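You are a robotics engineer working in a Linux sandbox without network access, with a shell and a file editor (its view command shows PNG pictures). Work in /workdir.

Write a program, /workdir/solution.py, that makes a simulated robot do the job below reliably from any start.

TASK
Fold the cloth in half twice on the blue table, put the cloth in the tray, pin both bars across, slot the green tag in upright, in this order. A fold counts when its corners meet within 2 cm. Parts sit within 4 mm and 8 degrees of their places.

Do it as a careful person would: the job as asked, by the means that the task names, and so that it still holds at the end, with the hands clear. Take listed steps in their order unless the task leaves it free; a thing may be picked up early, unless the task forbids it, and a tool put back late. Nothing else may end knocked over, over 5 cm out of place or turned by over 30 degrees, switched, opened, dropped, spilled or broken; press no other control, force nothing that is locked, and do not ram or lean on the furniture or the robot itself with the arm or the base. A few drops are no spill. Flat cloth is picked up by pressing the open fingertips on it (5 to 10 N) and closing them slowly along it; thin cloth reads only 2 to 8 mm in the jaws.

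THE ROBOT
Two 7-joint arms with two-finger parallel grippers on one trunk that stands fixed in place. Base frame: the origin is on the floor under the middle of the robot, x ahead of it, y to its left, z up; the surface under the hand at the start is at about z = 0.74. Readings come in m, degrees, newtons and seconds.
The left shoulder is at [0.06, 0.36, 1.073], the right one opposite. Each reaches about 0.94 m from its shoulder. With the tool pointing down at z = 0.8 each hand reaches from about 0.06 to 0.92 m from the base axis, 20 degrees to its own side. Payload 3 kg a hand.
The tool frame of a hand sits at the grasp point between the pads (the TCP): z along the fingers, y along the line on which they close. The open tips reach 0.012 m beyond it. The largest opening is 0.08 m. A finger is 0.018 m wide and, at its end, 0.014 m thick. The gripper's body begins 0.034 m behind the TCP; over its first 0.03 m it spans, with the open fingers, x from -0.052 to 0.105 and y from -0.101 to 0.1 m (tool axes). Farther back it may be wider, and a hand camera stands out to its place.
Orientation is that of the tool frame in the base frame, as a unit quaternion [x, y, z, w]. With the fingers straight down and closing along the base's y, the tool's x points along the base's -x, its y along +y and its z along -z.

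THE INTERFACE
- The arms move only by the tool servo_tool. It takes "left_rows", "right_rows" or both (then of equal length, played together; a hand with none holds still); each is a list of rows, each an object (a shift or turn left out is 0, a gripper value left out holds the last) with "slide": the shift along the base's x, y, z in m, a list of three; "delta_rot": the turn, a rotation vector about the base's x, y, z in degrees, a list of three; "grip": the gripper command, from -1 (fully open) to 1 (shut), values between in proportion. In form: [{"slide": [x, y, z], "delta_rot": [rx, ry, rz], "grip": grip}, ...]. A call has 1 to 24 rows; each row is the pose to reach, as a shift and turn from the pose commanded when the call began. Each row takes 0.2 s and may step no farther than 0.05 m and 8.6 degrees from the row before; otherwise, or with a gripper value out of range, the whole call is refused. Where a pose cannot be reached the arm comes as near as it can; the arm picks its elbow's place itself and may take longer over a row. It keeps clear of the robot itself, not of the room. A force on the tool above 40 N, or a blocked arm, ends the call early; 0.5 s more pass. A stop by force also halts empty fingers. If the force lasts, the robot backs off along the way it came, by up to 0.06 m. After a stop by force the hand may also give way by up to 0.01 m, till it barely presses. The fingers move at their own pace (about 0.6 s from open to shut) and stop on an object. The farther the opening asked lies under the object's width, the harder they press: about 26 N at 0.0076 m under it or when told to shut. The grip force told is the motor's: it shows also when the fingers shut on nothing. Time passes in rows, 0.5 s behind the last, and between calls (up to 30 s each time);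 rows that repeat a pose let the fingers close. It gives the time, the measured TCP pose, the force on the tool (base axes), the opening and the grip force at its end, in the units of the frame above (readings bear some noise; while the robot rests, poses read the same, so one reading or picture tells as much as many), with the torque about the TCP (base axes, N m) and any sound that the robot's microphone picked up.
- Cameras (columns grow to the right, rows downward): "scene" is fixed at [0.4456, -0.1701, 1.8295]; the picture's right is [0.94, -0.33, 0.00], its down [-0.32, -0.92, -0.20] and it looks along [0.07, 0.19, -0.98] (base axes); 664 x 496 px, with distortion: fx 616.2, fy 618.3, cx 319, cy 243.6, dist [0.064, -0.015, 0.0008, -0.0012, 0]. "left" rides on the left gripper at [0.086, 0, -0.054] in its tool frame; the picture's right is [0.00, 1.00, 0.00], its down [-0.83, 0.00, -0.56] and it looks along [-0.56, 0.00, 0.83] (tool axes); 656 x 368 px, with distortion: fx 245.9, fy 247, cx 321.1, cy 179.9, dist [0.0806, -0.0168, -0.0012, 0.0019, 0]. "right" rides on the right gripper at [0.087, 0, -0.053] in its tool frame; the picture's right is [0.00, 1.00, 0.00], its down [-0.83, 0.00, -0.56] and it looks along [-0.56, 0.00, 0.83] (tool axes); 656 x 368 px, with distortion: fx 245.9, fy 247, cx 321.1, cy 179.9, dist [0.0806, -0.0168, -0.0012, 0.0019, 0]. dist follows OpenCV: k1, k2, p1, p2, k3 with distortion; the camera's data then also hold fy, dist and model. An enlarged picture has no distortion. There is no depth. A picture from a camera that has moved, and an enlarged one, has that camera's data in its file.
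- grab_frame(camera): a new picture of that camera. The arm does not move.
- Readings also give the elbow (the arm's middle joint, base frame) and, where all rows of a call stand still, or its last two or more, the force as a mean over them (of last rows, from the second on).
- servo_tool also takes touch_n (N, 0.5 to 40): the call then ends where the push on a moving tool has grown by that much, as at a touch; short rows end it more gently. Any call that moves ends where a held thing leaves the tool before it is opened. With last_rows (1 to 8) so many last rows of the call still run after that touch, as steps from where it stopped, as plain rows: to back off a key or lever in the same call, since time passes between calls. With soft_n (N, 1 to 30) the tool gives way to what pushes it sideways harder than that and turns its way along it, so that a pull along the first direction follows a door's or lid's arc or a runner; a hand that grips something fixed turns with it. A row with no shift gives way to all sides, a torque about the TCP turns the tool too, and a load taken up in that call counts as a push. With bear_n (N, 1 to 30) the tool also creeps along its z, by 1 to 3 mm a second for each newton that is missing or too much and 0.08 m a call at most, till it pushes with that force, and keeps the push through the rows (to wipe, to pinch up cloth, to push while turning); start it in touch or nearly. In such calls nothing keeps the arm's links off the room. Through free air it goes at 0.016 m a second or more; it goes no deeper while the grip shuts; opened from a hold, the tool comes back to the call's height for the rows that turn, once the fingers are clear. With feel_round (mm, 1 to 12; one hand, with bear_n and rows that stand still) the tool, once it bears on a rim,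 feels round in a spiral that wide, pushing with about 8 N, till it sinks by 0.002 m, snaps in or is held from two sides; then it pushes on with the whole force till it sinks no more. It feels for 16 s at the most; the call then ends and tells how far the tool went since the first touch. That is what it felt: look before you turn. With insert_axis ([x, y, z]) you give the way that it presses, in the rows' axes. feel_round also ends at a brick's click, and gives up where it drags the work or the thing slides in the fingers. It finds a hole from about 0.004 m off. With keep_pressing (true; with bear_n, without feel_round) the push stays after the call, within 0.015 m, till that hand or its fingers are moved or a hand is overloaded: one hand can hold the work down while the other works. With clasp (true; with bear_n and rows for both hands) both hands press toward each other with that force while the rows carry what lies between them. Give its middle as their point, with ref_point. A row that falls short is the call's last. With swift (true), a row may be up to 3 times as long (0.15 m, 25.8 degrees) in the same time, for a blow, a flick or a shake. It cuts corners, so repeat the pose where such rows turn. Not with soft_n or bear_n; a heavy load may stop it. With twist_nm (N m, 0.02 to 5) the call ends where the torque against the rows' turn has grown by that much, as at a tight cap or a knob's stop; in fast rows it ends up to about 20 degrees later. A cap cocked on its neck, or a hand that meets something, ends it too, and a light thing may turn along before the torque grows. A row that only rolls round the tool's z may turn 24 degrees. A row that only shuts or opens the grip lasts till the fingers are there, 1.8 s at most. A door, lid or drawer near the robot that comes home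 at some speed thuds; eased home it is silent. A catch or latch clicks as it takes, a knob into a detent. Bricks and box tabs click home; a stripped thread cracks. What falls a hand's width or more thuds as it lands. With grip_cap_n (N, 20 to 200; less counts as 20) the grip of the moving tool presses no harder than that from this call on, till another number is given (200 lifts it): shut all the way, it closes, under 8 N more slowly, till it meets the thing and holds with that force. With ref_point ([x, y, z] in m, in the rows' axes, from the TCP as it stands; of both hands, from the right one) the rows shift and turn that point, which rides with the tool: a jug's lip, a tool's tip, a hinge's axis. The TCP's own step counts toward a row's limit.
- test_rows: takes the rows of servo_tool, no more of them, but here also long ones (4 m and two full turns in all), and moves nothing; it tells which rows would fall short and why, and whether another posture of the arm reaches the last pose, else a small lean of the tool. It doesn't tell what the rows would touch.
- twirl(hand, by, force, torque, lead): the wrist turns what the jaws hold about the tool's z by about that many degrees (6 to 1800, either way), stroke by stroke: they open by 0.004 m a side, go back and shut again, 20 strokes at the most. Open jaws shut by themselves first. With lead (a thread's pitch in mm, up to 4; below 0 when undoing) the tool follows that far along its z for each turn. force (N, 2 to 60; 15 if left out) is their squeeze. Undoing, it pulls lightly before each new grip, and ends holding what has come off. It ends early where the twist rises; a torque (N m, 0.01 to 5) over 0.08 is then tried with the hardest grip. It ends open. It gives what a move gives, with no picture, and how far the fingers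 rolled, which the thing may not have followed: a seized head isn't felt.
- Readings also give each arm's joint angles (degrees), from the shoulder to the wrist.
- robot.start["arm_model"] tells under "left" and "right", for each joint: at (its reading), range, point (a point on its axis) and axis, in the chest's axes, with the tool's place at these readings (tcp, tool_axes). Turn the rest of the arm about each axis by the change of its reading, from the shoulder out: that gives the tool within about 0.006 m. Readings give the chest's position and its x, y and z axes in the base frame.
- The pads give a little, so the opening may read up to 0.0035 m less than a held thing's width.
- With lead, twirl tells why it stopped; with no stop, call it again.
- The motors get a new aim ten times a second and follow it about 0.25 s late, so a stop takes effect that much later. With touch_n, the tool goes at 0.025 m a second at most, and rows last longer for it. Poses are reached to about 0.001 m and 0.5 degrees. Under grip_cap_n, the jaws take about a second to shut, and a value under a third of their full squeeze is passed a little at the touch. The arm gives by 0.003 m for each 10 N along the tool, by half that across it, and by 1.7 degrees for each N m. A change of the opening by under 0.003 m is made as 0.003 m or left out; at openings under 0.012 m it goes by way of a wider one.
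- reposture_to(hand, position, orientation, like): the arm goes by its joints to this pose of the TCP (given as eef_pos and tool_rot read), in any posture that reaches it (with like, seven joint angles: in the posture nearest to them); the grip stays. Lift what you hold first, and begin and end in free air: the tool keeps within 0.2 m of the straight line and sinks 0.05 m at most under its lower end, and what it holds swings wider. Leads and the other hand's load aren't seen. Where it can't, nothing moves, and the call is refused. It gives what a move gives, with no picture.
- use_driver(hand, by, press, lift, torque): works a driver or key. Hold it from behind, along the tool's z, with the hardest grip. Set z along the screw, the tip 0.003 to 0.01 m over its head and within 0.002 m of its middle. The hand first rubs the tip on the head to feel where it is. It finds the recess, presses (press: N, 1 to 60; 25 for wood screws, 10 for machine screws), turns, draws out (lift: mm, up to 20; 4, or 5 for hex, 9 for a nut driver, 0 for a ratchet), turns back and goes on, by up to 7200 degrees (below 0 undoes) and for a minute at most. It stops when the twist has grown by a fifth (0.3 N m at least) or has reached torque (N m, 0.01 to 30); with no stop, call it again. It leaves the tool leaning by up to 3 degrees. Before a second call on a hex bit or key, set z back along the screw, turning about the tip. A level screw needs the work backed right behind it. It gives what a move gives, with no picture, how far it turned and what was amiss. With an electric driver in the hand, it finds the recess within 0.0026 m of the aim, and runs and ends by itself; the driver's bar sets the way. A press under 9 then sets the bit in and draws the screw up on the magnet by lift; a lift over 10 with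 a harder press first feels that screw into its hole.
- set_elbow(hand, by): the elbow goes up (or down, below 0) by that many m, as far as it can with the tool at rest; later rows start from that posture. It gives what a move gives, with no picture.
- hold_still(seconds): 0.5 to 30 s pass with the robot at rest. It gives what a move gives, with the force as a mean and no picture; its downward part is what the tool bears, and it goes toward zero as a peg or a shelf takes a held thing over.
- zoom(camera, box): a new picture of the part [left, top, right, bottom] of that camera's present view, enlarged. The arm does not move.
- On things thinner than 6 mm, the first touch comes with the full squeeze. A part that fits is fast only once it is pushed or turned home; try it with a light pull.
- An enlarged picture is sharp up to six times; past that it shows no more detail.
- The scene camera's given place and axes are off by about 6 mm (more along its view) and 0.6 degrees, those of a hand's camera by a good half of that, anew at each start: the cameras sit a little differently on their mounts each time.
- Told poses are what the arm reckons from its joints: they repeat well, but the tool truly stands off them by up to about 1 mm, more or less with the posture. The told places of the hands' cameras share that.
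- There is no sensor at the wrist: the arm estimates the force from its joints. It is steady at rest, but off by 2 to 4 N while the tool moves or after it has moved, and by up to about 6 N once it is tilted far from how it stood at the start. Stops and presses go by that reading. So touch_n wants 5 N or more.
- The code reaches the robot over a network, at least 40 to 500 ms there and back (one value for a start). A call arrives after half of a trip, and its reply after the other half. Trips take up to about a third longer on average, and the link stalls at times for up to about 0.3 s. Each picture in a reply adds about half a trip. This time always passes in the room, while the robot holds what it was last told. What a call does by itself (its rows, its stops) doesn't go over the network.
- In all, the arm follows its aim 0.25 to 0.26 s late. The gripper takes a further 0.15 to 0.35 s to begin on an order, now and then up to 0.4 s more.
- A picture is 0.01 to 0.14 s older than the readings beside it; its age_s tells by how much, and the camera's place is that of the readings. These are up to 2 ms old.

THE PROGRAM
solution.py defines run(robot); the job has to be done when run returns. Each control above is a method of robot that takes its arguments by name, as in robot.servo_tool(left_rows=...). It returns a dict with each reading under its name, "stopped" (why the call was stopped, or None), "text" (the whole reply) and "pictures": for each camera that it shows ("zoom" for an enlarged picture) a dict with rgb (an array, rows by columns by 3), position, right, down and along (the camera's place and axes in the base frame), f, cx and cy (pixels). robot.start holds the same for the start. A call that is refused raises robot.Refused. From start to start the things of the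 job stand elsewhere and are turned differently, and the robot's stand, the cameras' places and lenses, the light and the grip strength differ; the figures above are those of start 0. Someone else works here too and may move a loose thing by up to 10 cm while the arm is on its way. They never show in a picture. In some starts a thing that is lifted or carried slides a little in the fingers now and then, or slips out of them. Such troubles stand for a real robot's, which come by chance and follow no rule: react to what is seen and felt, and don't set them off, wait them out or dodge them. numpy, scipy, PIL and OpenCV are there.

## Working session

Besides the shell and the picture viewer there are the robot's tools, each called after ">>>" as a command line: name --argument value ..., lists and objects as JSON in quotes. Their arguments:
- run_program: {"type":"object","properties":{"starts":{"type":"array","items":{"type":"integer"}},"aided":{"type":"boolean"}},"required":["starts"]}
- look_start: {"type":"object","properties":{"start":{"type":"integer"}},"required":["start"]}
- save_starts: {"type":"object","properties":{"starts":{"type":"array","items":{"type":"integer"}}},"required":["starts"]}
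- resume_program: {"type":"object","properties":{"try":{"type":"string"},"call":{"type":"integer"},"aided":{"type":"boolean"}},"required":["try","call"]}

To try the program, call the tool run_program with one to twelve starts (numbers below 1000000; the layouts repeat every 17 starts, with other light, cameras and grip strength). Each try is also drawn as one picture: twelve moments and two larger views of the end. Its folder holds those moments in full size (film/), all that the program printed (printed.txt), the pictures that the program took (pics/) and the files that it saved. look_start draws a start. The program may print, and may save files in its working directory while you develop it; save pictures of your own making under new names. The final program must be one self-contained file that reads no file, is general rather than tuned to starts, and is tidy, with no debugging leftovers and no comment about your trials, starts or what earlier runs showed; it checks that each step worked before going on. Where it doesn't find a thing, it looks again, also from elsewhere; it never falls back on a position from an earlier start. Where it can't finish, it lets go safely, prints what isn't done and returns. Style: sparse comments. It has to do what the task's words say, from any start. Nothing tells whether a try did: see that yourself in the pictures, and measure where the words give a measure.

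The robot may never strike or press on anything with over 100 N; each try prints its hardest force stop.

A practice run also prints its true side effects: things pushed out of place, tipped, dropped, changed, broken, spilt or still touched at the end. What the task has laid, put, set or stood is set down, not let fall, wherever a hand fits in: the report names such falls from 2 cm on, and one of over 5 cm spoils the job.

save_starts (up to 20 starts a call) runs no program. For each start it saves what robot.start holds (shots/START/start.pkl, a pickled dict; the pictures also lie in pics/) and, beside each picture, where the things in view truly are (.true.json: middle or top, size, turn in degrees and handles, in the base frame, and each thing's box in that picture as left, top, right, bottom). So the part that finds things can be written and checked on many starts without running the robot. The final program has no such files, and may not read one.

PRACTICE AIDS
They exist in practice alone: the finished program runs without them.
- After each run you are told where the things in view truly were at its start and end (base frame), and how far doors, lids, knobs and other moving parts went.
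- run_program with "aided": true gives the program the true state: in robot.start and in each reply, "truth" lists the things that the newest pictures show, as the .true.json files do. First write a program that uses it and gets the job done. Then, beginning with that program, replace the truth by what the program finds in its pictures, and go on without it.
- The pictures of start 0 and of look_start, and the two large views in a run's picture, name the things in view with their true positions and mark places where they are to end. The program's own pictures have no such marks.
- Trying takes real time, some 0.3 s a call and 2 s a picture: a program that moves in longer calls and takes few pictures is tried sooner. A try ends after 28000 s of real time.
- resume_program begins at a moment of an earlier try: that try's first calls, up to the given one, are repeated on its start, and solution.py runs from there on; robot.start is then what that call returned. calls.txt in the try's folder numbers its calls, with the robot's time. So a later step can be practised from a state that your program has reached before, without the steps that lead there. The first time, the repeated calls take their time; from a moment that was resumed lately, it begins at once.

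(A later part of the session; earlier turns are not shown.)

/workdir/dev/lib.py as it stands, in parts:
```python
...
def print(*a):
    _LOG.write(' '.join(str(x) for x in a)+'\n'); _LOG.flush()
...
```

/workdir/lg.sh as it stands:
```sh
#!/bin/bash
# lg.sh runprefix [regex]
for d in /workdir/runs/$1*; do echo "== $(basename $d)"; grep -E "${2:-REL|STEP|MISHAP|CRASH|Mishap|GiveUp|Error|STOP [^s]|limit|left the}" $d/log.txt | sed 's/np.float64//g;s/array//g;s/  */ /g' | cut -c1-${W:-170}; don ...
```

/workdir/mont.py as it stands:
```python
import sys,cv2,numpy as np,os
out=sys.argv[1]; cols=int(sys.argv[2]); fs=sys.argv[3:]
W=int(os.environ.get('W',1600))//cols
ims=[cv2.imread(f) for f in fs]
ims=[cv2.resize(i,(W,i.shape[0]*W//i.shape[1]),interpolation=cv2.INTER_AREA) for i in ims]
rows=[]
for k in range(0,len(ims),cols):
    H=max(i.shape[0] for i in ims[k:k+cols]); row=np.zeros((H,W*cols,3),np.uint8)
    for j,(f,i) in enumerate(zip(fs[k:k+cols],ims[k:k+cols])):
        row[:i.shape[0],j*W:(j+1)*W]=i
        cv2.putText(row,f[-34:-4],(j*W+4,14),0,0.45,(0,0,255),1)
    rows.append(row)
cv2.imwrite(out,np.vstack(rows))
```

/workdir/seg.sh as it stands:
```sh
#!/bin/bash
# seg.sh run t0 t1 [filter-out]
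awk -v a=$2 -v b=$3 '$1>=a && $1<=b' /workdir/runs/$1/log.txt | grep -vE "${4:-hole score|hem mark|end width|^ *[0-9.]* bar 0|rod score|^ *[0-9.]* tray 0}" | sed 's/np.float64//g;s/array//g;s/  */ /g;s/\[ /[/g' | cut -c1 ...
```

>>> run_program --starts '[165,166,167,168,169,170]'

```text
start 165: the program ran to its end; ended at 510 s after 262 calls; force stops 0; side effects: none; picture: runs/130_start165/film.png
truly, at the start (base frame, m): cloth middle [0.523, -0.094, 0.741], its own corners [[0.38, 0.086, 0.741], [0.397, -0.273, 0.742], [0.657, -0.269, 0.741], [0.64, 0.089, 0.741]], 100% lying open; blue table top [0.649, 0.365, 0.74], turned -90.0 degrees; tray top [0.545, 0.265, 0.744], turned -90.0 degrees; keeper bar middle [0.699, -0.15, 0.748], turned -96.0 degrees; keeper bar middle [0.804, -0.018, 0.748], turned -91.0 degrees; green tag middle [0.705, 0.08, 0.78], turned -90.0 degrees; tray middle [0.539, 0.265, 0.767], turned -90.0 degrees; swatch pad middle [0.6, 0.465, 0.752], turned -180.0 degrees; binding roll middle [0.46, 0.465, 0.756], turned 90.0 degrees; leaflet middle [0.843, 0.375, 0.873], turned -90.0 degrees; red tag middle [0.765, 0.08, 0.78], turned -90.0 degrees; brown mailer right inner wall middle [0.52, 0.564, 0.741], turned to 0.0 degrees (shut 90.0, open 0.0); label roll middle [0.89, -0.155, 0.76], turned 90.0 degrees; brown mailer right wall top middle [0.52, 0.595, 0.741], turned to 0.0 degrees (shut 90.0, open 0.0); label roll middle [0.898, -0.23, 0.76], turned 90.0 degrees; label roll middle [0.898, -0.08, 0.76], turned 90.0 degrees
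truly, at the end (base frame, m): cloth middle [0.557, 0.255, 0.748], its own corners [[0.47, 0.32, 0.748], [0.469, 0.318, 0.747], [0.474, 0.319, 0.745], [0.475, 0.307, 0.75]], 27% lying open; blue table top [0.649, 0.365, 0.74], turned -90.0 degrees; tray top [0.545, 0.265, 0.744], turned -90.0 degrees; keeper bar middle [0.496, 0.265, 0.783], turned -90.0 degrees; keeper bar middle [0.596, 0.265, 0.783], turned -90.0 degrees; green tag middle [0.41, 0.263, 0.779], turned -90.0 degrees; binding roll middle [0.46, 0.465, 0.756], turned 90.0 degrees; brown mailer right inner wall middle [0.52, 0.564, 0.741], turned to 0.0 degrees (shut 90.0, open 0.0); blue t-shirt middle [0.464, -0.694, 0.786], its own corners (two of the hem, then the upper outer ends) [[0.562, -0.736, 0.742], [0.53, -0.718, 0.741], [0.561, -0.654, 0.77], [0.56, -0.668, 0.744]], the middle of its top edge [0.405, -0.673, 0.819], 13% lying open; brown mailer right front ear middle [0.428, 0.632, 0.741], turned to -0.0 degrees (shut 90.0, open 0.0); brown mailer right wall top middle [0.52, 0.595, 0.741], turned to 0.0 degrees (shut 90.0, open 0.0); brown mailer right outer wall middle [0.52, 0.628, 0.741], turned to 0.0 degrees (shut 90.0, open 0.0); swatch pad middle [0.6, 0.465, 0.752], turned -180.0 degrees; brown mailer right back ear middle [0.612, 0.632, 0.741], turned to 0.0 degrees (shut 90.0, open 0.0); tray middle [0.54, 0.265, 0.767], turned -90.0 degrees; brown mailer middle [0.52, 0.76, 0.741], turned -90.0 degrees
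truly, parts that move: brown mailer right inner wall turns from 90 (shut) to 0 (open) degrees: 0 at the start, 0 to 0 on the way, 0 at the end; brown mailer right wall top turns from 90 (shut) to 0 (open) degrees: 0 at the start, 0 to 0 on the way, 0 at the end; brown mailer right outer wall turns from 90 (shut) to 0 (open) degrees: 0 at the start, 0 to 0 on the way, 0 at the end; brown mailer right back ear turns from 90 (shut) to 0 (open) degrees: 0 at the start, 0 to 0 on the way, 0 at the end; brown mailer right lid wing turns from 90 (shut) to 0 (open) degrees: 0 at the start, 0 to 0 on the way, 0 at the end; brown mailer right front ear turns from 90 (shut) to 0 (open) degrees: -0 at the start, -0 to -0 on the way, -0 at the end; brown mailer front wall turns from 90 (shut) to 0 (open) degrees: 0 at the start, 0 to 0 on the way, 0 at the end; brown mailer back wall turns from 90 (shut) to 0 (open) degrees: -0 at the start, -0 to -0 on the way, -0 at the end
Done.

start 166: the program ran to its end; ended at 621 s after 359 calls; force stops 0; side effects: none; picture: runs/130_start166/film.png
truly, at the start (base frame, m): cloth middle [0.51, -0.157, 0.741], its own corners [[0.377, 0.031, 0.741], [0.375, -0.329, 0.742], [0.635, -0.339, 0.741], [0.637, 0.02, 0.741]], 100% lying open; blue table top [0.649, 0.315, 0.74], turned -90.0 degrees; tray top [0.545, 0.215, 0.744], turned -90.0 degrees; keeper bar middle [0.697, -0.198, 0.748], turned -94.0 degrees; keeper bar middle [0.748, -0.159, 0.748], turned -92.0 degrees; green tag middle [0.705, 0.03, 0.78], turned -90.0 degrees; tray middle [0.539, 0.215, 0.767], turned -90.0 degrees; leaflet middle [0.843, 0.325, 0.873], turned -90.0 degrees; red tag middle [0.765, 0.03, 0.78], turned -90.0 degrees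; swatch pad middle [0.6, 0.415, 0.752], turned -180.0 degrees; label roll middle [0.89, -0.205, 0.76], turned 90.0 degrees; brown mailer right inner wall middle [0.52, 0.514, 0.741], turned to 0.0 degrees (shut 90.0, open 0.0); label roll middle [0.898, -0.28, 0.76], turned 90.0 degrees; label roll middle [0.89, -0.055, 0.76], turned 90.0 degrees; label roll middle [0.898, -0.13, 0.76], turned 90.0 degrees
truly, at the end (base frame, m): cloth middle [0.555, 0.218, 0.751], its own corners [[0.46, 0.276, 0.746], [0.476, 0.28, 0.747], [0.478, 0.283, 0.745], [0.467, 0.266, 0.749]], 27% lying open; blue table top [0.649, 0.315, 0.74], turned -90.0 degrees; tray top [0.549, 0.229, 0.744], turned -87.0 degrees; keeper bar middle [0.499, 0.225, 0.783], turned -87.0 degrees; keeper bar middle [0.599, 0.231, 0.783], turned -87.0 degrees; green tag middle [0.415, 0.223, 0.779], turned -87.0 degrees; binding roll middle [0.46, 0.415, 0.756], turned 90.0 degrees; brown mailer right front ear middle [0.428, 0.582, 0.741], turned to -0.0 degrees (shut 90.0, open 0.0); brown mailer right inner wall middle [0.52, 0.514, 0.741], turned to 0.0 degrees (shut 90.0, open 0.0); brown mailer right wall top middle [0.52, 0.545, 0.741], turned to 0.0 degrees (shut 90.0, open 0.0); brown mailer right outer wall middle [0.52, 0.578, 0.741], turned to 0.0 degrees (shut 90.0, open 0.0); swatch pad middle [0.6, 0.415, 0.752], turned -180.0 degrees; blue t-shirt middle [0.464, -0.744, 0.786], its own corners (two of the hem, then the upper outer ends) [[0.562, -0.786, 0.742], [0.53, -0.768, 0.741], [0.561, -0.704, 0.77], [0.56, -0.718, 0.744]], the middle of its top edge [0.405, -0.723, 0.819], 13% lying open; brown mailer right back ear middle [0.612, 0.582, 0.741], turned to 0.0 degrees (shut 90.0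, open 0.0); brown mailer middle [0.52, 0.71, 0.741], turned -90.0 degrees; brown mailer back wall middle [0.613, 0.71, 0.741], turned to -0.0 degrees (shut 90.0, open 0.0)
truly, parts that move: brown mailer right inner wall turns from 90 (shut) to 0 (open) degrees: 0 at the start, 0 to 0 on the way, 0 at the end; brown mailer right back ear turns from 90 (shut) to 0 (open) degrees: 0 at the start, 0 to 0 on the way, 0 at the end; brown mailer right lid wing turns from 90 (shut) to 0 (open) degrees: 0 at the start, 0 to 0 on the way, 0 at the end; brown mailer right front ear turns from 90 (shut) to 0 (open) degrees: -0 at the start, -0 to -0 on the way, -0 at the end; brown mailer right wall top turns from 90 (shut) to 0 (open) degrees: 0 at the start, 0 to 0 on the way, 0 at the end; brown mailer right outer wall turns from 90 (shut) to 0 (open) degrees: 0 at the start, 0 to 0 on the way, 0 at the end; brown mailer front wall turns from 90 (shut) to 0 (open) degrees: 0 at the start, 0 to 0 on the way, 0 at the end; brown mailer back wall turns from 90 (shut) to 0 (open) degrees: -0 at the start, -0 to -0 on the way, -0 at the end
Done.

start 167: the program ran to its end; ended at 459 s after 255 calls; force stops 0; side effects: none; picture: runs/130_start167/film.png
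truly, at the start (base frame, m): cloth middle [0.53, -0.129, 0.741], its own corners [[0.395, 0.058, 0.741], [0.396, -0.302, 0.742], [0.656, -0.311, 0.741], [0.655, 0.049, 0.741]], 100% lying open; blue table top [0.649, 0.315, 0.74], turned -90.0 degrees; tray top [0.545, 0.215, 0.744], turned -90.0 degrees; keeper bar middle [0.713, -0.155, 0.748], turned 91.0 degrees; keeper bar middle [0.816, -0.103, 0.748], turned -80.0 degrees; green tag middle [0.705, 0.03, 0.78], turned -90.0 degrees; tray middle [0.539, 0.215, 0.767], turned -90.0 degrees; binding roll middle [0.46, 0.415, 0.756], turned 90.0 degrees; swatch pad middle [0.6, 0.415, 0.752], turned -180.0 degrees; label roll middle [0.89, -0.205, 0.76], turned 90.0 degrees; label roll middle [0.898, -0.28, 0.76], turned 90.0 degrees; red tag middle [0.765, 0.03, 0.78], turned -90.0 degrees; label roll middle [0.898, -0.13, 0.76], turned 90.0 degrees; leaflet middle [0.843, 0.325, 0.873], turned -90.0 degrees
truly, at the end (base frame, m): cloth middle [0.492, -0.107, 0.751], its own corners [[0.457, -0.042, 0.741], [0.492, -0.058, 0.741], [0.514, -0.061, 0.741], [0.435, -0.068, 0.741]], 19% lying open; blue table top [0.649, 0.315, 0.74], turned -90.0 degrees; tray top [0.545, 0.215, 0.744], turned -90.0 degrees; keeper bar middle [0.485, -0.143, 0.757], turned 92.0 degrees; keeper bar middle [0.816, -0.103, 0.748], turned -80.0 degrees; green tag middle [0.705, 0.03, 0.78], turned -90.0 degrees; binding roll middle [0.46, 0.415, 0.756], turned 90.0 degrees; brown mailer right front ear middle [0.428, 0.582, 0.741], turned to -0.0 degrees (shut 90.0, open 0.0); brown mailer right inner wall middle [0.52, 0.514, 0.741], turned to 0.0 degrees (shut 90.0, open 0.0); brown mailer right wall top middle [0.52, 0.545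, 0.741], turned to 0.0 degrees (shut 90.0, open 0.0); brown mailer right outer wall middle [0.52, 0.578, 0.741], turned to 0.0 degrees (shut 90.0, open 0.0); swatch pad middle [0.6, 0.415, 0.752], turned -180.0 degrees; blue t-shirt middle [0.464, -0.744, 0.786], its own corners (two of the hem, then the upper outer ends) [[0.562, -0.786, 0.742], [0.53, -0.768, 0.741], [0.561, -0.704, 0.77], [0.56, -0.718, 0.744]], the middle of its top edge [0.405, -0.723, 0.819], 13% lying open; brown mailer front wall middle [0.427, 0.71, 0.741], turned to 0.0 degrees (shut 90.0, open 0.0); brown mailer right back ear middle [0.612, 0.582, 0.741], turned to 0.0 degrees (shut 90.0, open 0.0); brown mailer middle [0.52, 0.71, 0.741], turned -90.0 degrees
truly, parts that move: brown mailer right front ear turns from 90 (shut) to 0 (open) degrees: -0 at the start, -0 to -0 on the way, -0 at the end; brown mailer right inner wall turns from 90 (shut) to 0 (open) degrees: 0 at the start, 0 to 0 on the way, 0 at the end; brown mailer right wall top turns from 90 (shut) to 0 (open) degrees: 0 at the start, 0 to 0 on the way, 0 at the end; brown mailer right outer wall turns from 90 (shut) to 0 (open) degrees: 0 at the start, 0 to 0 on the way, 0 at the end; brown mailer right back ear turns from 90 (shut) to 0 (open) degrees: 0 at the start, 0 to 0 on the way, 0 at the end; brown mailer back wall turns from 90 (shut) to 0 (open) degrees: -0 at the start, -0 to -0 on the way, -0 at the end; brown mailer front wall turns from 90 (shut) to 0 (open) degrees: 0 at the start, 0 to 0 on the way, 0 at the end
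Not done: fold the cloth twice, put it in the tray, pin both bars, slot the green tag (the cloth's corners do not meet).

start 168: the program ran to its end; ended at 560 s after 279 calls; force stops 0; side effects: none; picture: runs/130_start168/film.png
truly, at the start (base frame, m): cloth middle [0.515, -0.112, 0.741], its own corners [[0.381, 0.075, 0.741], [0.38, -0.285, 0.742], [0.64, -0.294, 0.741], [0.641, 0.065, 0.741]], 100% lying open; blue table top [0.649, 0.315, 0.74], turned -90.0 degrees; tray top [0.545, 0.215, 0.744], turned -90.0 degrees; keeper bar middle [0.759, -0.182, 0.748], turned -85.0 degrees; keeper bar middle [0.824, -0.205, 0.748], turned 93.0 degrees; green tag middle [0.705, 0.03, 0.78], turned -90.0 degrees; tray middle [0.539, 0.215, 0.767], turned -90.0 degrees; binding roll middle [0.46, 0.415, 0.756], turned 90.0 degrees; swatch pad middle [0.6, 0.415, 0.752], turned -180.0 degrees; brown mailer right inner wall middle [0.52, 0.514, 0.741], turned to 0.0 degrees (shut 90.0, open 0.0); red tag middle [0.765, 0.03, 0.78], turned -90.0 degrees; leaflet middle [0.843, 0.325, 0.873], turned -90.0 degrees; brown mailer right wall top middle [0.52, 0.545, 0.741], turned to 0.0 degrees (shut 90.0, open 0.0); label roll middle [0.89, -0.205, 0.76], turned 90.0 degrees; label roll middle [0.898, -0.28, 0.76], turned 90.0 degrees; label roll middle [0.898, -0.13, 0.76], turned 90.0 degrees
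truly, at the end (base frame, m): cloth middle [0.557, 0.201, 0.748], its own corners [[0.471, 0.27, 0.748], [0.47, 0.266, 0.747], [0.476, 0.267, 0.745], [0.477, 0.255, 0.75]], 27% lying open; blue table top [0.649, 0.315, 0.74], turned -90.0 degrees; tray top [0.545, 0.214, 0.744], turned -90.0 degrees; keeper bar middle [0.495, 0.213, 0.783], turned -90.0 degrees; keeper bar middle [0.596, 0.214, 0.783], turned 90.0 degrees; green tag middle [0.41, 0.213, 0.779], turned -89.0 degrees; binding roll middle [0.46, 0.415, 0.756], turned 90.0 degrees; brown mailer right front ear middle [0.428, 0.582, 0.741], turned to -0.0 degrees (shut 90.0, open 0.0); brown mailer right inner wall middle [0.52, 0.514, 0.741], turned to 0.0 degrees (shut 90.0, open 0.0); brown mailer right wall top middle [0.52, 0.545, 0.741], turned to 0.0 degrees (shut 90.0, open 0.0); brown mailer right outer wall middle [0.52, 0.578, 0.741], turned to 0.0 degrees (shut 90.0, open 0.0); swatch pad middle [0.6, 0.415, 0.752], turned -180.0 degrees; blue t-shirt middle [0.464, -0.744, 0.786], its own corners (two of the hem, then the upper outer ends) [[0.562, -0.786, 0.742], [0.53, -0.768, 0.741], [0.561, -0.704, 0.77], [0.56, -0.718, 0.744]], the middle of its top edge [0.405, -0.723, 0.819], 13% lying open; brown mailer right back ear middle [0.612, 0.582, 0.741], turned to 0.0 degrees (shut 90.0, open 0.0); brown mailer middle [0.52, 0.71, 0.741], turned -90.0 degrees; brown mailer back wall middle [0.613, 0.71, 0.741], turned to -0.0 degrees (shut 90.0, open 0.0)
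truly, parts that move: brown mailer right inner wall turns from 90 (shut) to 0 (open) degrees: 0 at the start, 0 to 0 on the way, 0 at the end; brown mailer right wall top turns from 90 (shut) to 0 (open) degrees: 0 at the start, 0 to 0 on the way, 0 at the end; brown mailer right front ear turns from 90 (shut) to 0 (open) degrees: -0 at the start, -0 to -0 on the way, -0 at the end; brown mailer right outer wall turns from 90 (shut) to 0 (open) degrees: 0 at the start, 0 to 0 on the way, 0 at the end; brown mailer right back ear turns from 90 (shut) to 0 (open) degrees: 0 at the start, 0 to 0 on the way, 0 at the end; brown mailer back wall turns from 90 (shut) to 0 (open) degrees: -0 at the start, -0 to -0 on the way, -0 at the end; brown mailer right lid wing turns from 90 (shut) to 0 (open) degrees: 0 at the start, 0 to 0 on the way, 0 at the end
Done.

start 169: the program ran to its end; ended at 544 s after 272 calls; force stops 0; side effects: none; picture: runs/130_start169/film.png
truly, at the start (base frame, m): cloth middle [0.53, -0.029, 0.741], its own corners [[0.395, 0.158, 0.741], [0.396, -0.202, 0.742], [0.656, -0.211, 0.741], [0.655, 0.149, 0.741]], 100% lying open; blue table top [0.649, 0.415, 0.74], turned -90.0 degrees; tray top [0.545, 0.315, 0.744], turned -90.0 degrees; keeper bar middle [0.819, -0.137, 0.748], turned 84.0 degrees; keeper bar middle [0.696, -0.076, 0.748], turned 87.0 degrees; green tag middle [0.705, 0.13, 0.78], turned -90.0 degrees; tray middle [0.539, 0.315, 0.767], turned -90.0 degrees; red tag middle [0.765, 0.13, 0.78], turned -90.0 degrees; leaflet middle [0.843, 0.425, 0.873], turned -90.0 degrees; swatch pad middle [0.6, 0.515, 0.752], turned -180.0 degrees; label roll middle [0.89, -0.105, 0.76], turned 90.0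 degrees; label roll middle [0.898, -0.18, 0.76], turned 90.0 degrees; label roll middle [0.898, -0.03, 0.76], turned 90.0 degrees; label roll middle [0.89, 0.045, 0.76], turned 90.0 degrees
truly, at the end (base frame, m): cloth middle [0.55, 0.32, 0.748], its own corners [[0.464, 0.389, 0.748], [0.467, 0.384, 0.746], [0.47, 0.387, 0.745], [0.469, 0.377, 0.75]], 27% lying open; blue table top [0.649, 0.415, 0.74], turned -90.0 degrees; tray top [0.545, 0.315, 0.744], turned -90.0 degrees; keeper bar middle [0.594, 0.316, 0.783], turned 90.0 degrees; keeper bar middle [0.494, 0.316, 0.783], turned 90.0 degrees; green tag middle [0.41, 0.314, 0.779], turned -90.0 degrees; binding roll middle [0.46, 0.515, 0.756], turned 90.0 degrees; blue t-shirt middle [0.464, -0.644, 0.786], its own corners (two of the hem, then the upper outer ends) [[0.562, -0.686, 0.742], [0.53, -0.668, 0.741], [0.561, -0.604, 0.77], [0.56, -0.618, 0.744]], the middle of its top edge [0.405, -0.623, 0.819], 13% lying open; brown mailer right inner wall middle [0.52, 0.614, 0.741], turned to 0.0 degrees (shut 90.0, open 0.0); swatch pad middle [0.6, 0.515, 0.752], turned -180.0 degrees; brown mailer right wall top middle [0.52, 0.645, 0.741], turned to 0.0 degrees (shut 90.0, open 0.0); brown mailer right front ear middle [0.428, 0.682, 0.741], turned to -0.0 degrees (shut 90.0, open 0.0); brown mailer right outer wall middle [0.52, 0.678, 0.741], turned to 0.0 degrees (shut 90.0, open 0.0); tray middle [0.539, 0.315, 0.767], turned -90.0 degrees; brown mailer right back ear middle [0.611, 0.682, 0.741], turned to 0.0 degrees (shut 90.0, open 0.0); brown mailer front wall middle [0.427, 0.81, 0.741], turned to 0.0 degrees (shut 90.0, open 0.0)
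truly, parts that move: brown mailer right inner wall turns from 90 (shut) to 0 (open) degrees: 0 at the start, 0 to 0 on the way, 0 at the end; brown mailer right wall top turns from 90 (shut) to 0 (open) degrees: 0 at the start, 0 to 0 on the way, 0 at the end; brown mailer right outer wall turns from 90 (shut) to 0 (open) degrees: 0 at the start, 0 to 0 on the way, 0 at the end; brown mailer right back ear turns from 90 (shut) to 0 (open) degrees: 0 at the start, 0 to 0 on the way, 0 at the end; brown mailer front wall turns from 90 (shut) to 0 (open) degrees: 0 at the start, 0 to 0 on the way, 0 at the end; brown mailer right front ear turns from 90 (shut) to 0 (open) degrees: -0 at the start, -0 to -0 on the way, -0 at the end
Done.

start 170: the program ran to its end; ended at 408 s after 192 calls; force stops 0; side effects: none; picture: runs/130_start170/film.png
truly, at the start (base frame, m): cloth middle [0.53, -0.129, 0.741], its own corners [[0.395, 0.058, 0.741], [0.396, -0.302, 0.742], [0.656, -0.311, 0.741], [0.655, 0.049, 0.741]], 100% lying open; blue table top [0.649, 0.315, 0.74], turned -90.0 degrees; tray top [0.545, 0.215, 0.744], turned -90.0 degrees; keeper bar middle [0.703, -0.179, 0.748], turned -86.0 degrees; keeper bar middle [0.805, -0.166, 0.748], turned -99.0 degrees; green tag middle [0.705, 0.03, 0.78], turned -90.0 degrees; tray middle [0.539, 0.215, 0.767], turned -90.0 degrees; swatch pad middle [0.6, 0.415, 0.752], turned -180.0 degrees; binding roll middle [0.46, 0.415, 0.756], turned 90.0 degrees; leaflet middle [0.843, 0.325, 0.873], turned -90.0 degrees; red tag middle [0.765, 0.03, 0.78], turned -90.0 degrees; brown mailer right inner wall middle [0.52, 0.513, 0.741], turned to 0.0 degrees (shut 90.0, open 0.0)
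truly, at the end (base frame, m): cloth middle [0.462, -0.128, 0.751], its own corners [[0.507, -0.038, 0.741], [0.542, -0.223, 0.741], [0.543, -0.224, 0.743], [0.504, -0.043, 0.742]], 29% lying open; blue table top [0.649, 0.315, 0.74], turned -90.0 degrees; tray top [0.545, 0.215, 0.744], turned -90.0 degrees; keeper bar middle [0.365, -0.13, 0.748], turned -171.0 degrees; keeper bar middle [0.805, -0.166, 0.748], turned -99.0 degrees; green tag middle [0.705, 0.03, 0.78], turned -90.0 degrees; binding roll middle [0.46, 0.415, 0.756], turned 90.0 degrees; brown mailer right front ear middle [0.428, 0.582, 0.741], turned to -0.0 degrees (shut 90.0, open 0.0); brown mailer right inner wall middle [0.52, 0.513, 0.741], turned to 0.0 degrees (shut 90.0, open 0.0); brown mailer right wall top middle [0.52, 0.545, 0.741], turned to 0.0 degrees (shut 90.0, open 0.0); brown mailer right outer wall middle [0.52, 0.577, 0.741], turned to 0.0 degrees (shut 90.0, open 0.0); swatch pad middle [0.6, 0.415, 0.752], turned -180.0 degrees; blue t-shirt middle [0.464, -0.744, 0.786], its own corners (two of the hem, then the upper outer ends) [[0.562, -0.787, 0.742], [0.53, -0.768, 0.741], [0.561, -0.705, 0.77], [0.559, -0.718, 0.744]], the middle of its top edge [0.405, -0.723, 0.819], 13% lying open; brown mailer front wall middle [0.427, 0.71, 0.741], turned to 0.0 degrees (shut 90.0, open 0.0); brown mailer right back ear middle [0.612, 0.582, 0.741], turned to 0.0 degrees (shut 90.0, open 0.0); brown mailer middle [0.52, 0.71, 0.741], turned -90.0 degrees
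truly, parts that move: brown mailer right inner wall turns from 90 (shut) to 0 (open) degrees: 0 at the start, 0 to 0 on the way, 0 at the end; brown mailer right front ear turns from 90 (shut) to 0 (open) degrees: -0 at the start, -0 to -0 on the way, -0 at the end; brown mailer right wall top turns from 90 (shut) to 0 (open) degrees: 0 at the start, 0 to 0 on the way, 0 at the end; brown mailer right outer wall turns from 90 (shut) to 0 (open) degrees: 0 at the start, 0 to 0 on the way, 0 at the end; brown mailer right back ear turns from 90 (shut) to 0 (open) degrees: 0 at the start, 0 to 0 on the way, 0 at the end; brown mailer back wall turns from 90 (shut) to 0 (open) degrees: -0 at the start, -0 to -0 on the way, -0 at the end; brown mailer front wall turns from 90 (shut) to 0 (open) degrees: 0 at the start, 0 to 0 on the way, 0 at the end
Not done: fold the cloth twice, put it in the tray, pin both bars, slot the green tag (the cloth does not lie as it should).
```

```bash
cd /workdir; W=130 ./lg.sh 130 "REL (leg|back|hem|corners|estimate|aim|short|sag|stray)|MISHAP|hem mark" | awk '{ if ($1!="==") $1=""; print }' | tr -d ',' | awk '/==/{printf "\n"} /REL leg/{printf "\n"} {printf "%s |", $0}' | sed 's/REL //g;s/\.0//g' | cut -c1-420; cat runs/130*/printed.txt
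```

```text
== 130_start165 | sag -2.5 |
 leg 191.2 | back 197.4 | hem mark 0.82 | hem [[15 195] [7 191]] side -7 | short 0 | corners [[0 0] [-8 -4] [-4 -4] [4 -10]] | estimate 13.6 | sag -2.5 |
 leg 192.5 | back 193 | hem mark 07 | hem [[2 186] [2 186]] side -17 | short 7 | corners [[0 0] [3 -3] [5 -2] [16 -14]] | estimate 20.6 | aim [-3.43 -7.45] | sag 1.5 |
 leg 195.5 | back 188.6 | hem mark 08 | hem [[1 185] [1 185]] side -11 | short 0 | corners [[0 0] [3 -3] [2 1] [7 -13]] | estimate 15.1 | corners [[0 0] [3 -3] [0 0] [5 -14]] | estimate 14.9 |
== 130_start166 | sag -3.5 |
 leg 190.6 | back 198.2 | hem mark 0.79 | hem [[16 199] [10 195]] side -4 | short 0 | corners [[0 0] [-6 -4] [-1 -3] [5 -13]] | estimate 14.4 | sag 11 | sag 0 |
 leg 194.9 | back 192.2 | hem mark 0.83 | hem [[4 192] [3 190]] side -11 | short 5 | corners [[0 0] [3 -3] [-0 -4] [6 -19]] | estimate 19.6 | aim [ 0.38 -5.55] | sag 3.5 |
 leg 199 | back 191.8 | hem mark 07 | hem [[6 187] [6 187]] side -11 | short 0 | corners [[0 0] [3 -3] [-15 -2] [-9 -14]] | estimate 18.4 | corners [[0 0] [3 -3] [-15 -2] [-9 -15]] | estimate 18 | stray [-05 -0. 02] 93 -07972537916233546 | MISHAP <lambda> the bar did not go onto its pins |
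== 130_start167 | MISHAP lay_out_rod stopped in row 4 (right hand): the held thing left the tool; the commanded pose is now the measured one | MISHAP lay_out_rod the bar was missed | sag 5.5 | sag 0 |
 leg 190.6 | back 209.4 | hem mark 3.22 | hem [[24 217] [1 205]] side -1 | short 0 | corners [[0 0] [-22 -13] [-19 -12] [-12 -30]] | estimate 32.3 | aim [ 3.29 -5. ] | sag 4 | sag 0 |
 leg 194.3 | back 193.8 | hem mark 06 | hem [[11 189] [11 189]] side -10 | short 0 | corners [[0 0] [3 -3] [4 -2] [10 -20]] | estimate 22.2 | aim [ 1.31 -0.85] | sag 0.5 |
 leg 194.9 | back 189.4 | hem mark 06 | hem [[10 181] [10 181]] side -9 | short 0 | corners [[0 0] [3 -3] [2 7] [2 -19]] | estimate 26.4 | aim [2.1 0.9] | sag 1 |
 leg 193.2 | back 189 | hem mark 06 | hem [[8 182] [8 182]] side -6 | short 0 | corners [[0 0] [3 -3] [7 12] [6 -14]] | estimate 25.6 | aim [0.72 0.25] |
== 130_start168 | sag 9.5 | sag 0.5 |
 leg 195.7 | back 203 | hem mark 0.75 | hem [[16 199] [10 196]] side -8 | short 0 | corners [[0 0] [-6 -3] [-9 3] [-8 -21]] | estimate 23.6 | aim [ 3.76 -6.89] | sag 3 |
 leg 197.4 | back 190.2 | hem mark 06 | hem [[17 183] [17 183]] side -14 | short 0 | corners [[0 0] [3 -3] [-3 2] [2 -11]] | estimate 13.4 | sag 13.5 | sag 1.5 |
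 leg 196.4 | back 189.4 | hem mark 06 | hem [[2 185] [2 185]] side -12 | short 3 | corners [[0 0] [3 -3] [2 1] [7 -15]] | estimate 16.9 | corners [[0 0] [3 -3] [1 -0] [7 -16]] | estimate 17 | MISHAP <lambda> stopped in row 5 (right hand): the held thing left the tool; the commanded pose is now the measured one |
== 130_start169 | sag -0.5 |
 leg 191.3 | back 199.4 | hem mark 0.89 | hem [[16 198] [8 193]] side -7 | short 0 | corners [[0 0] [-7 -4] [-3 0] [-2 -12]] | estimate 12.1 | sag 3 |
 leg 197.4 | back 193 | hem mark 07 | hem [[2 183] [2 183]] side -20 | short 0 | corners [[0 0] [3 -3] [-13 -7] [-7 -18]] | estimate 19.4 | aim [ 5. -5.] | sag 21.5 | sag 0.5 |
 leg 195.8 | back 202.6 | hem mark 07 | hem [[-1 198] [-1 198]] side -9 | short 2 | corners [[0 0] [3 -3] [-2 4] [3 -8]] | estimate 13.3 | corners [[0 0] [3 -3] [-3 3] [2 -9]] | estimate 13.3 |
== 130_start170 | MISHAP rod (([ 0.37 -0.13 0.76]) 12.44414443311193) | MISHAP pinch ['right'] | MISHAP pinch ['right'] | MISHAP pinch ['right'] | MISHAP clear_strip the cloth is not in both hands |
Done.
Done.
Not done: fold the cloth twice, put it in the tray, pin both bars, slot the green tag (the cloth's corners do not meet).
Done.
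Done.
Not done: fold the cloth twice, put it in the tray, pin both bars, slot the green tag (the cloth does not lie as it should).
```

```bash
cd /workdir; cat > t_fit.py <<'EOF'
import re,glob,ast,numpy as np
rows=[]
for d in sorted(glob.glob('runs/12[5-7]_*')+glob.glob('runs/13*_*')):
    src=open(d+'/solution.py').read()
    if 'RETAKE_SHIFT = (0.006, -0.007)' not in src: 
        aimx=None
    else: aimx=-6
    k=0; tray=0; cur={}
    for l in open(d+'/log.txt'):
        if 'REL leg' in l: cur=dict(leg=float(l.split()[-1])); tray=0
        elif 'REL back' in l: cur['back']=float(l.split()[-1])
        elif 'tray now' in l: tray=1
        elif 'REL hem' in l: cur['hem']=np.array(ast.literal_eval(re.search(r'\[\[.*\]\]',l)[0])); cur['side']=float(l.split()[-1])
        elif 'REL short' in l: cur['short']=float(l.split()[-1])
        elif 'REL corners' in l and 'hem' in cur:
            c=np.array(ast.literal_eval(re.search(r'\[\[.*\]\]',l)[0])); h=cur.pop('hem')
            rows.append((d[5:],k,tray,cur['leg'],np.nan if aimx is None else aimx,cur['short'],c[2:,0].mean()-(h[:,0].mean()-h[0,0]), cur['side']-(h[0,1]-cur['back']), c[2:,1].mean(), c[2,1]-c[3,1], c[3,0]-c[2,0],h[0,1],cur['back'],h[0,1]-h[1,1]))
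            if k==0 and aimx is not None: aimx+=6
            k+=1
        elif 'REL aim' in l: aimx=float(re.search(r'\[\s*(\S+)',l)[1])
for r in rows: print(r[0][:3],r[0][-3:],r[1],r[2],'leg %.1f aim %.1f short %d X %.1f | eff %.1f U %.1f d %.1f | sep %.0f %.0f hem %.0f back %.0f hs %.0f'%(*r[3:9],r[8]-r[7],*r[9:]))
EOF
python3 t_fit.py; W=140 ./seg.sh 130_start170 95 260 "hole score|hem mark|^ *[0-9.]* bar 0|rod score| mv " | head -50
```

```text
 96.0 pic 011_r
 96.0 in hand [1.25 -0.75 0. ]
 120.6 pic 012_r
 126.0 pic 013_l
 126.0 pic 014_r
 126.0 end width 130
 126.0 end width 132
 126.0 REL strip miss [127.6 10.8] yaw 0.5
 164.6 pic 015_r
 169.8 pic 016_l
 169.8 pic 017_r
 169.8 end width 129
 169.8 end width 131
 169.8 REL strip miss [0.1 1.9] yaw 1.4
 198.7 pic 018_r
 198.7 in hand [-1. -0.5 0. ]
 207.0 pic 019_r
 209.3 pic 020_r
 209.3 MISHAP rod (([0.37, -0.13, 0.76]), 12.44414443311193)
 213.7 pic 021_l
 213.7 pic 022_r
 224.3 pic 023_r
 228.7 pic 024_l
 228.7 pic 025_r
 239.1 pic 026_r
 243.5 pic 027_l
 243.5 pic 028_r
 243.5 end width 131
 253.8 pic 029_r
 258.2 pic 030_l
 258.2 pic 031_r
 258.2 end width 131Traceback (most recent call last):
  File "/workdir/t_fit.py", line 17, in <module>
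    rows.append((d[5:],k,tray,cur['leg'],np.nan if aimx is None else aimx,cur['short'],c[2:,0].mean()-(h[:,0].mean()-h[0,0]), cur['side']-(h[0,1]-cur['back']), c[2:,1].mean(), c[2,1]-c[3,1], c[3,0]-c[2,0],h[0,1],cur['back'],h[0,1]-h[1,1]))
                                                                                                                                                                                       ~^^^^^
IndexError: index 3 is out of bounds for axis 0 with size 3
```

```bash
cd /workdir; W=140 ./seg.sh 130_start167 60 215 "hole score|hem mark|^ *[0-9.]* bar 0|rod score| mv .*\] $" | head -60
```

```text
 82.2 pic 010_r
 82.2 grip 0.085 [(([0.81, -0.1 , 0.76]), 99.0)]
 90.1 pic 011_r
 90.1 in hand [1.75 0. -0. ]
 93.1 mv r [655.1 -261.3 795. ] w0.0 F[1 3 1] J[15 34 -6 115 19 31 -97] STOP stopped in row 4 (right hand): the held thing left the tool; th
 93.1 MISHAP lay_out_rod stopped in row 4 (right hand): the held thing left the tool; the commanded pose is now the measured one
 100.4 pic 012_r
 100.4 grip 0.085 []
 108.2 MISHAP lay_out_rod the bar was missed
 115.3 pic 013_r
 117.2 pic 014_r
 117.2 grip 0.085 [(([0.81, -0.1 , 0.76]), 99.0)]
 125.4 pic 015_r
 125.4 in hand [2.75 -0.25 -0. ]
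 134.7 mv r [509.6 -150.8 859.9] w21.5 F[-1 1 -1] J[12 12 12 142 -14 22 36] STOP settle
 144.1 pic 016_r
 148.5 pic 017_l
 148.5 pic 018_r
 148.5 end width 128
 148.5 end width 133
 148.5 REL strip miss [122.7 12.3] yaw -0.2
 187.2 pic 019_r
 191.3 pic 020_l
 191.3 pic 021_r
 191.3 end width 137
 191.3 end width 129
 191.3 REL strip miss [5.4 -3. ] yaw -2.5
```

```bash
cd /workdir; sed -i "s/c=np.array(ast.literal_eval(re.search(r'\\\\\[\\\\\[.\*\\\\\]\\\\\]',l)\[0\])); h=cur.pop('hem')/&\n            if len(c)<4: continue/" t_fit.py; python3 t_fit.py; W=130 ./seg.sh 130_start170 170 207 | cut -c1-150; A=runs/130_start170; B=runs/130_start167; W=1400 python3 mont.py view/b.png 3 $A/017_r.png $A/018_r.png $A/019_r.png $B/012_r.png $B/017_l.png $B/018_r.png $B/019_r.png $B/020_l.png $B/021_r.png
```

```text
125 148 0 0 leg 192.3 aim nan short 0 X 8.5 | eff -4.0 U -0.5 d 3.5 | sep -3 3 hem 197 back 199 hs 3
125 148 1 1 leg 195.1 aim nan short 0 X 6.5 | eff -7.8 U -1.0 d 6.8 | sep 8 9 hem 185 back 192 hs 0
125 149 0 0 leg 192.8 aim nan short 0 X 7.5 | eff -3.8 U -1.0 d 2.8 | sep -6 8 hem 187 back 196 hs 2
125 149 1 1 leg 195.3 aim nan short 0 X 13.0 | eff -7.8 U -0.5 d 7.3 | sep 7 12 hem 184 back 194 hs 0
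125 149 2 1 leg 195.5 aim -6.4 short 0 X 3.0 | eff -8.6 U -3.0 d 5.6 | sep 2 16 hem 186 back 191 hs 0
125 150 0 0 leg 192.7 aim nan short 0 X 3.5 | eff -4.0 U -2.0 d 2.0 | sep -6 6 hem 193 back 197 hs 3
125 150 1 1 leg 195.1 aim nan short 4 X 10.5 | eff -8.6 U -1.5 d 7.1 | sep 7 9 hem 183 back 193 hs 0
125 151 0 0 leg 192.1 aim nan short 0 X -3.5 | eff -8.0 U -21.5 d -13.5 | sep 17 14 hem 203 back 207 hs 9
125 151 1 0 leg 194.4 aim 5.2 short 0 X 11.0 | eff -1.8 U 1.5 d 3.3 | sep 27 -4 hem 181 back 192 hs 0
125 151 2 0 leg 195.3 aim -1.2 short 0 X -2.0 | eff -4.6 U 9.0 d 13.6 | sep 2 -2 hem 177 back 189 hs 0
125 151 3 1 leg 196.5 aim -1.2 short 0 X -5.5 | eff -4.8 U -6.0 d -1.2 | sep 22 3 hem 181 back 186 hs 0
125 151 4 1 leg 195.8 aim 5.2 short 5 X 4.0 | eff -13.2 U -16.0 d -2.8 | sep 20 3 hem 183 back 192 hs 24
125 152 0 0 leg 191.9 aim nan short 0 X 8.0 | eff -5.0 U -1.5 d 3.5 | sep -3 9 hem 197 back 199 hs 4
125 152 1 1 leg 194.9 aim nan short 0 X 6.5 | eff -13.4 U -7.5 d 5.9 | sep 3 14 hem 184 back 193 hs 11
125 153 0 0 leg 192.2 aim nan short 0 X 7.0 | eff -4.4 U -6.5 d -2.1 | sep 1 11 hem 194 back 201 hs 3
125 153 1 1 leg 194.7 aim nan short 7 X 10.0 | eff -14.2 U -8.0 d 6.2 | sep 12 7 hem 185 back 194 hs 12
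125 153 2 1 leg 197.1 aim -5.9 short 0 X -2.0 | eff -8.0 U -8.0 d 0.0 | sep 12 6 hem 190 back 199 hs 0
125 154 0 0 leg 192.1 aim nan short 0 X 8.0 | eff -5.0 U -7.0 d -2.0 | sep 8 12 hem 200 back 197 hs 4
125 154 1 1 leg 209.0 aim nan short 0 X 4.5 | eff -8.0 U 0.0 d 8.0 | sep 8 11 hem 192 back 193 hs 0
125 155 0 0 leg 197.7 aim nan short 0 X -4.0 | eff -5.2 U -5.0 d 0.2 | sep 12 4 hem 197 back 208 hs 4
125 155 1 1 leg 194.9 aim nan short 0 X 7.5 | eff -8.8 U -9.5 d -0.7 | sep 13 7 hem 187 back 198 hs 0
125 155 2 1 leg 194.8 aim -3.8 short 0 X 4.0 | eff -2.6 U 0.0 d 2.6 | sep 12 8 hem 188 back 191 hs 0
126 148 0 0 leg 193.5 aim nan short 0 X 5.0 | eff -5.0 U -1.5 d 3.5 | sep -3 8 hem 199 back 195 hs 4
126 150 0 0 leg 193.6 aim nan short 0 X 8.5 | eff -3.4 U 0.5 d 3.9 | sep -3 5 hem 189 back 199 hs 0
126 152 0 0 leg 193.4 aim nan short 0 X 5.0 | eff -4.2 U -5.0 d -0.8 | sep 2 12 hem 195 back 200 hs 3
126 153 0 0 leg 196.8 aim nan short 0 X 10.5 | eff -5.4 U -2.0 d 3.4 | sep 8 8 hem 192 back 201 hs 4
126 153 1 0 leg 195.8 aim -5.9 short 0 X 5.0 | eff -9.2 U 0.0 d 9.2 | sep 4 16 hem 191 back 194 hs 0
127 156 0 0 leg 193.1 aim -6.0 short 0 X 7.5 | eff -3.4 U -1.0 d 2.4 | sep 10 5 hem 194 back 199 hs 0
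127 156 1 1 leg 194.0 aim 0.0 short 2 X 8.5 | eff -19.6 U -9.5 d 10.1 | sep 15 7 hem 196 back 195 hs 20
127 156 2 1 leg 198.3 aim -5.3 short 0 X -3.0 | eff -16.0 U -13.5 d 2.5 | sep 7 14 hem 191 back 201 hs 23
127 156 3 1 leg 194.8 aim -1.4 short 0 X 4.5 | eff -14.4 U -11.0 d 3.4 | sep 6 16 hem 192 back 199 hs 7
127 157 0 0 leg 192.4 aim -6.0 short 0 X 8.5 | eff -5.2 U -3.5 d 1.7 | sep 9 4 hem 195 back 200 hs 4
127 157 1 1 leg 195.2 aim 0.0 short 0 X 8.5 | eff -10.0 U -4.0 d 6.0 | sep 4 13 hem 181 back 189 hs 0
127 158 0 0 leg 193.9 aim -6.0 short 0 X 5.0 | eff -5.2 U -5.5 d -0.3 | sep 13 2 hem 198 back 198 hs 4
127 158 1 1 leg 195.5 aim 0.0 short 2 X 18.0 | eff -9.4 U 12.5 d 21.9 | sep 11 16 hem 192 back 195 hs 0
127 158 2 1 leg 212.1 aim -8.0 short 0 X -12.5 | eff -19.0 U -18.0 d 1.0 | sep 6 16 hem 210 back 217 hs 23
127 159 0 0 leg 192.0 aim -6.0 short 0 X 4.5 | eff -4.6 U -3.5 d 1.1 | sep 11 2 hem 195 back 197 hs 4
127 159 1 1 leg 192.9 aim 0.0 short 4 X 8.0 | eff -10.0 U -7.5 d 2.5 | sep 9 8 hem 188 back 193 hs 0
127 160 0 0 leg 191.4 aim -6.0 short 0 X 7.0 | eff -4.2 U -6.0 d -1.8 | sep 6 10 hem 196 back 198 hs 3
127 160 1 1 leg 193.4 aim 0.0 short 4 X 10.5 | eff -9.2 U -3.0 d 6.2 | sep 6 11 hem 183 back 192 hs 0
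127 161 0 0 leg 193.0 aim -6.0 short 0 X 5.5 | eff -4.2 U -4.0 d 0.2 | sep 12 1 hem 194 back 198 hs 3
127 161 1 1 leg 197.1 aim 0.0 short 10 X -3.0 | eff -11.6 U -8.5 d 3.1 | sep 3 19 hem 205 back 195 hs 4
127 162 0 0 leg 192.8 aim -6.0 short 0 X 1.0 | eff -4.2 U -5.5 d -1.3 | sep 9 3 hem 196 back 200 hs 3
127 162 1 1 leg 195.5 aim 0.0 short 1 X 5.0 | eff -20.0 U -11.5 d 8.5 | sep 17 3 hem 187 back 193 hs 19
127 162 2 1 leg 196.1 aim -2.6 short 0 X 2.0 | eff -8.8 U -6.5 d 2.3 | sep 3 14 hem 190 back 194 hs 0
127 163 0 0 leg 193.4 aim -6.0 short 0 X 6.0 | eff -4.8 U 0.0 d 4.8 | sep 8 0 hem 196 back 198 hs 3
127 163 1 1 leg 196.2 aim 0.0 short 0 X 4.0 | eff -10.4 U -5.5 d 4.9 | sep 7 10 hem 183 back 193 hs 0
127 164 0 0 leg 197.0 aim -6.0 short 0 X -1.0 | eff -5.2 U -6.5 d -1.3 | sep 13 3 hem 205 back 212 hs 4
127 164 1 1 leg 195.1 aim 0.0 short 0 X 8.0 | eff -9.6 U -1.0 d 8.6 | sep 8 8 hem 191 back 199 hs 0
130 165 0 0 leg 191.2 aim -6.0 short 0 X 4.0 | eff -4.6 U -7.0 d -2.4 | sep 6 8 hem 195 back 197 hs 4
130 165 1 1 leg 192.5 aim 0.0 short 7 X 10.5 | eff -10.0 U -8.0 d 2.0 | sep 12 11 hem 186 back 193 hs 0
130 165 2 1 leg 195.5 aim -3.4 short 0 X 4.5 | eff -7.4 U -6.0 d 1.4 | sep 14 5 hem 185 back 189 hs 0
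130 166 0 0 leg 190.6 aim -6.0 short 0 X 5.0 | eff -4.8 U -8.0 d -3.2 | sep 10 6 hem 199 back 198 hs 4
130 166 1 1 leg 194.9 aim 0.0 short 5 X 3.5 | eff -10.8 U -11.5 d -0.7 | sep 15 6 hem 192 back 192 hs 2
130 166 2 1 leg 199.0 aim 0.4 short 0 X -12.0 | eff -6.2 U -8.0 d -1.8 | sep 12 6 hem 187 back 192 hs 0
130 167 0 0 leg 190.6 aim -6.0 short 0 X -4.0 | eff -8.6 U -21.0 d -12.4 | sep 18 7 hem 217 back 209 hs 12
130 167 1 0 leg 194.3 aim 3.3 short 0 X 7.0 | eff -5.2 U -11.0 d -5.8 | sep 18 6 hem 189 back 194 hs 0
130 167 2 0 leg 194.9 aim 1.3 short 0 X 2.0 | eff -0.6 U -6.0 d -5.4 | sep 26 0 hem 181 back 189 hs 0
130 167 3 0 leg 193.2 aim 2.1 short 0 X 6.5 | eff 1.0 U -1.0 d -2.0 | sep 26 -1 hem 182 back 189 hs 0
130 168 0 0 leg 195.7 aim -6.0 short 0 X -5.5 | eff -4.0 U -9.0 d -5.0 | sep 24 1 hem 199 back 203 hs 3
130 168 1 0 leg 197.4 aim 3.8 short 0 X -0.5 | eff -6.8 U -4.5 d 2.3 | sep 13 5 hem 183 back 190 hs 0
130 168 2 1 leg 196.4 aim 3.8 short 3 X 4.5 | eff -7.6 U -7.0 d 0.6 | sep 16 5 hem 185 back 189 hs 0
130 169 0 0 leg 191.3 aim -6.0 short 0 X 1.5 | eff -5.6 U -6.0 d -0.4 | sep 12 1 hem 198 back 199 hs 5
130 169 1 1 leg 197.4 aim 0.0 short 0 X -10.0 | eff -10.0 U -12.5 d -2.5 | sep 11 6 hem 183 back 193 hs 0
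130 169 2 1 leg 195.8 aim 5.0 short 2 X 0.5 | eff -4.4 U -2.0 d 2.4 | sep 12 5 hem 198 back 203 hs 0
 172.3 mv l [449.9 12.6 919.5] w80.2 F[1 0 3] J[14 11 29 130 -13 45 -37] 
 176.4 mv l [420.4 502.9 1050.6] w80.2 F[1 0 2] J[-23 -27 1 149 1 58 -22] 
 179.9 mv r [420.4 -116.6 880.4] w0.0 F[0 -1 0] J[24 1 10 153 -10 21 44] 
 181.7 mv r [421.1 -116.9 799.9] w0.0 F[-1 -1 2] J[28 16 3 151 -26 9 56] 
 185.7 mv r [382.2 -116.9 774.9] w0.0 F[2 0 1] J[39 18 -7 154 -32 2 65] 
 187.9 mv r [382.5 -116.3 839.9] w0.0 F[0 0 0] J[30 5 6 158 -18 13 53] 
 189.7 mv l [419.5 504.4 1049.9] w80.2 F[-1 0 2] J[-23 -27 1 149 0 58 -22] 
 192.0 mv r [471.3 -117.5 919.9] w39.9 F[0 1 2] J[26 1 5 145 -7 30 37] 
 194.0 mv r [316.4 -115.8 825.2] w39.9 F[2 -1 1] J[30 2 10 165 -27 9 67] 
 195.4 mv r [316.7 -115.7 780.2] w39.9 F[0 -1 3] J[39 14 -5 160 -53 3 88] 
 197.3 mv r [316.9 -115.1 756. ] w39.9 F[-1 0 3] J[48 21 -15 156 -62 -2 98] 
 198.7 mv r [317. -115.1 756. ] w21.7 F[-1 0 3] J[48 21 -15 156 -62 -2 98] 
 198.7 pic 018_r
 198.7 in hand [-1. -0.5 0. ]
 202.2 mv r [316.3 -116.1 894.8] w0.0 F[0 0 0] J[35 -14 10 167 -5 23 50] STOP stopped in row 12 (right hand): the held thing left 
 203.9 mv r [316.4 -116. 894.8] w33.8 F[0 -1 0] J[35 -14 10 167 -5 23 50] 
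 204.9 mv l [420.4 503.8 1049.8] w80.2 F[0 -1 2] J[-23 -27 1 149 0 58 -22] 
 207.0 mv r [386.8 -116.6 957.7] w79.8 F[-2 0 0] J[35 -12 1 150 4 46 34] 
 207.0 pic 019_r
```

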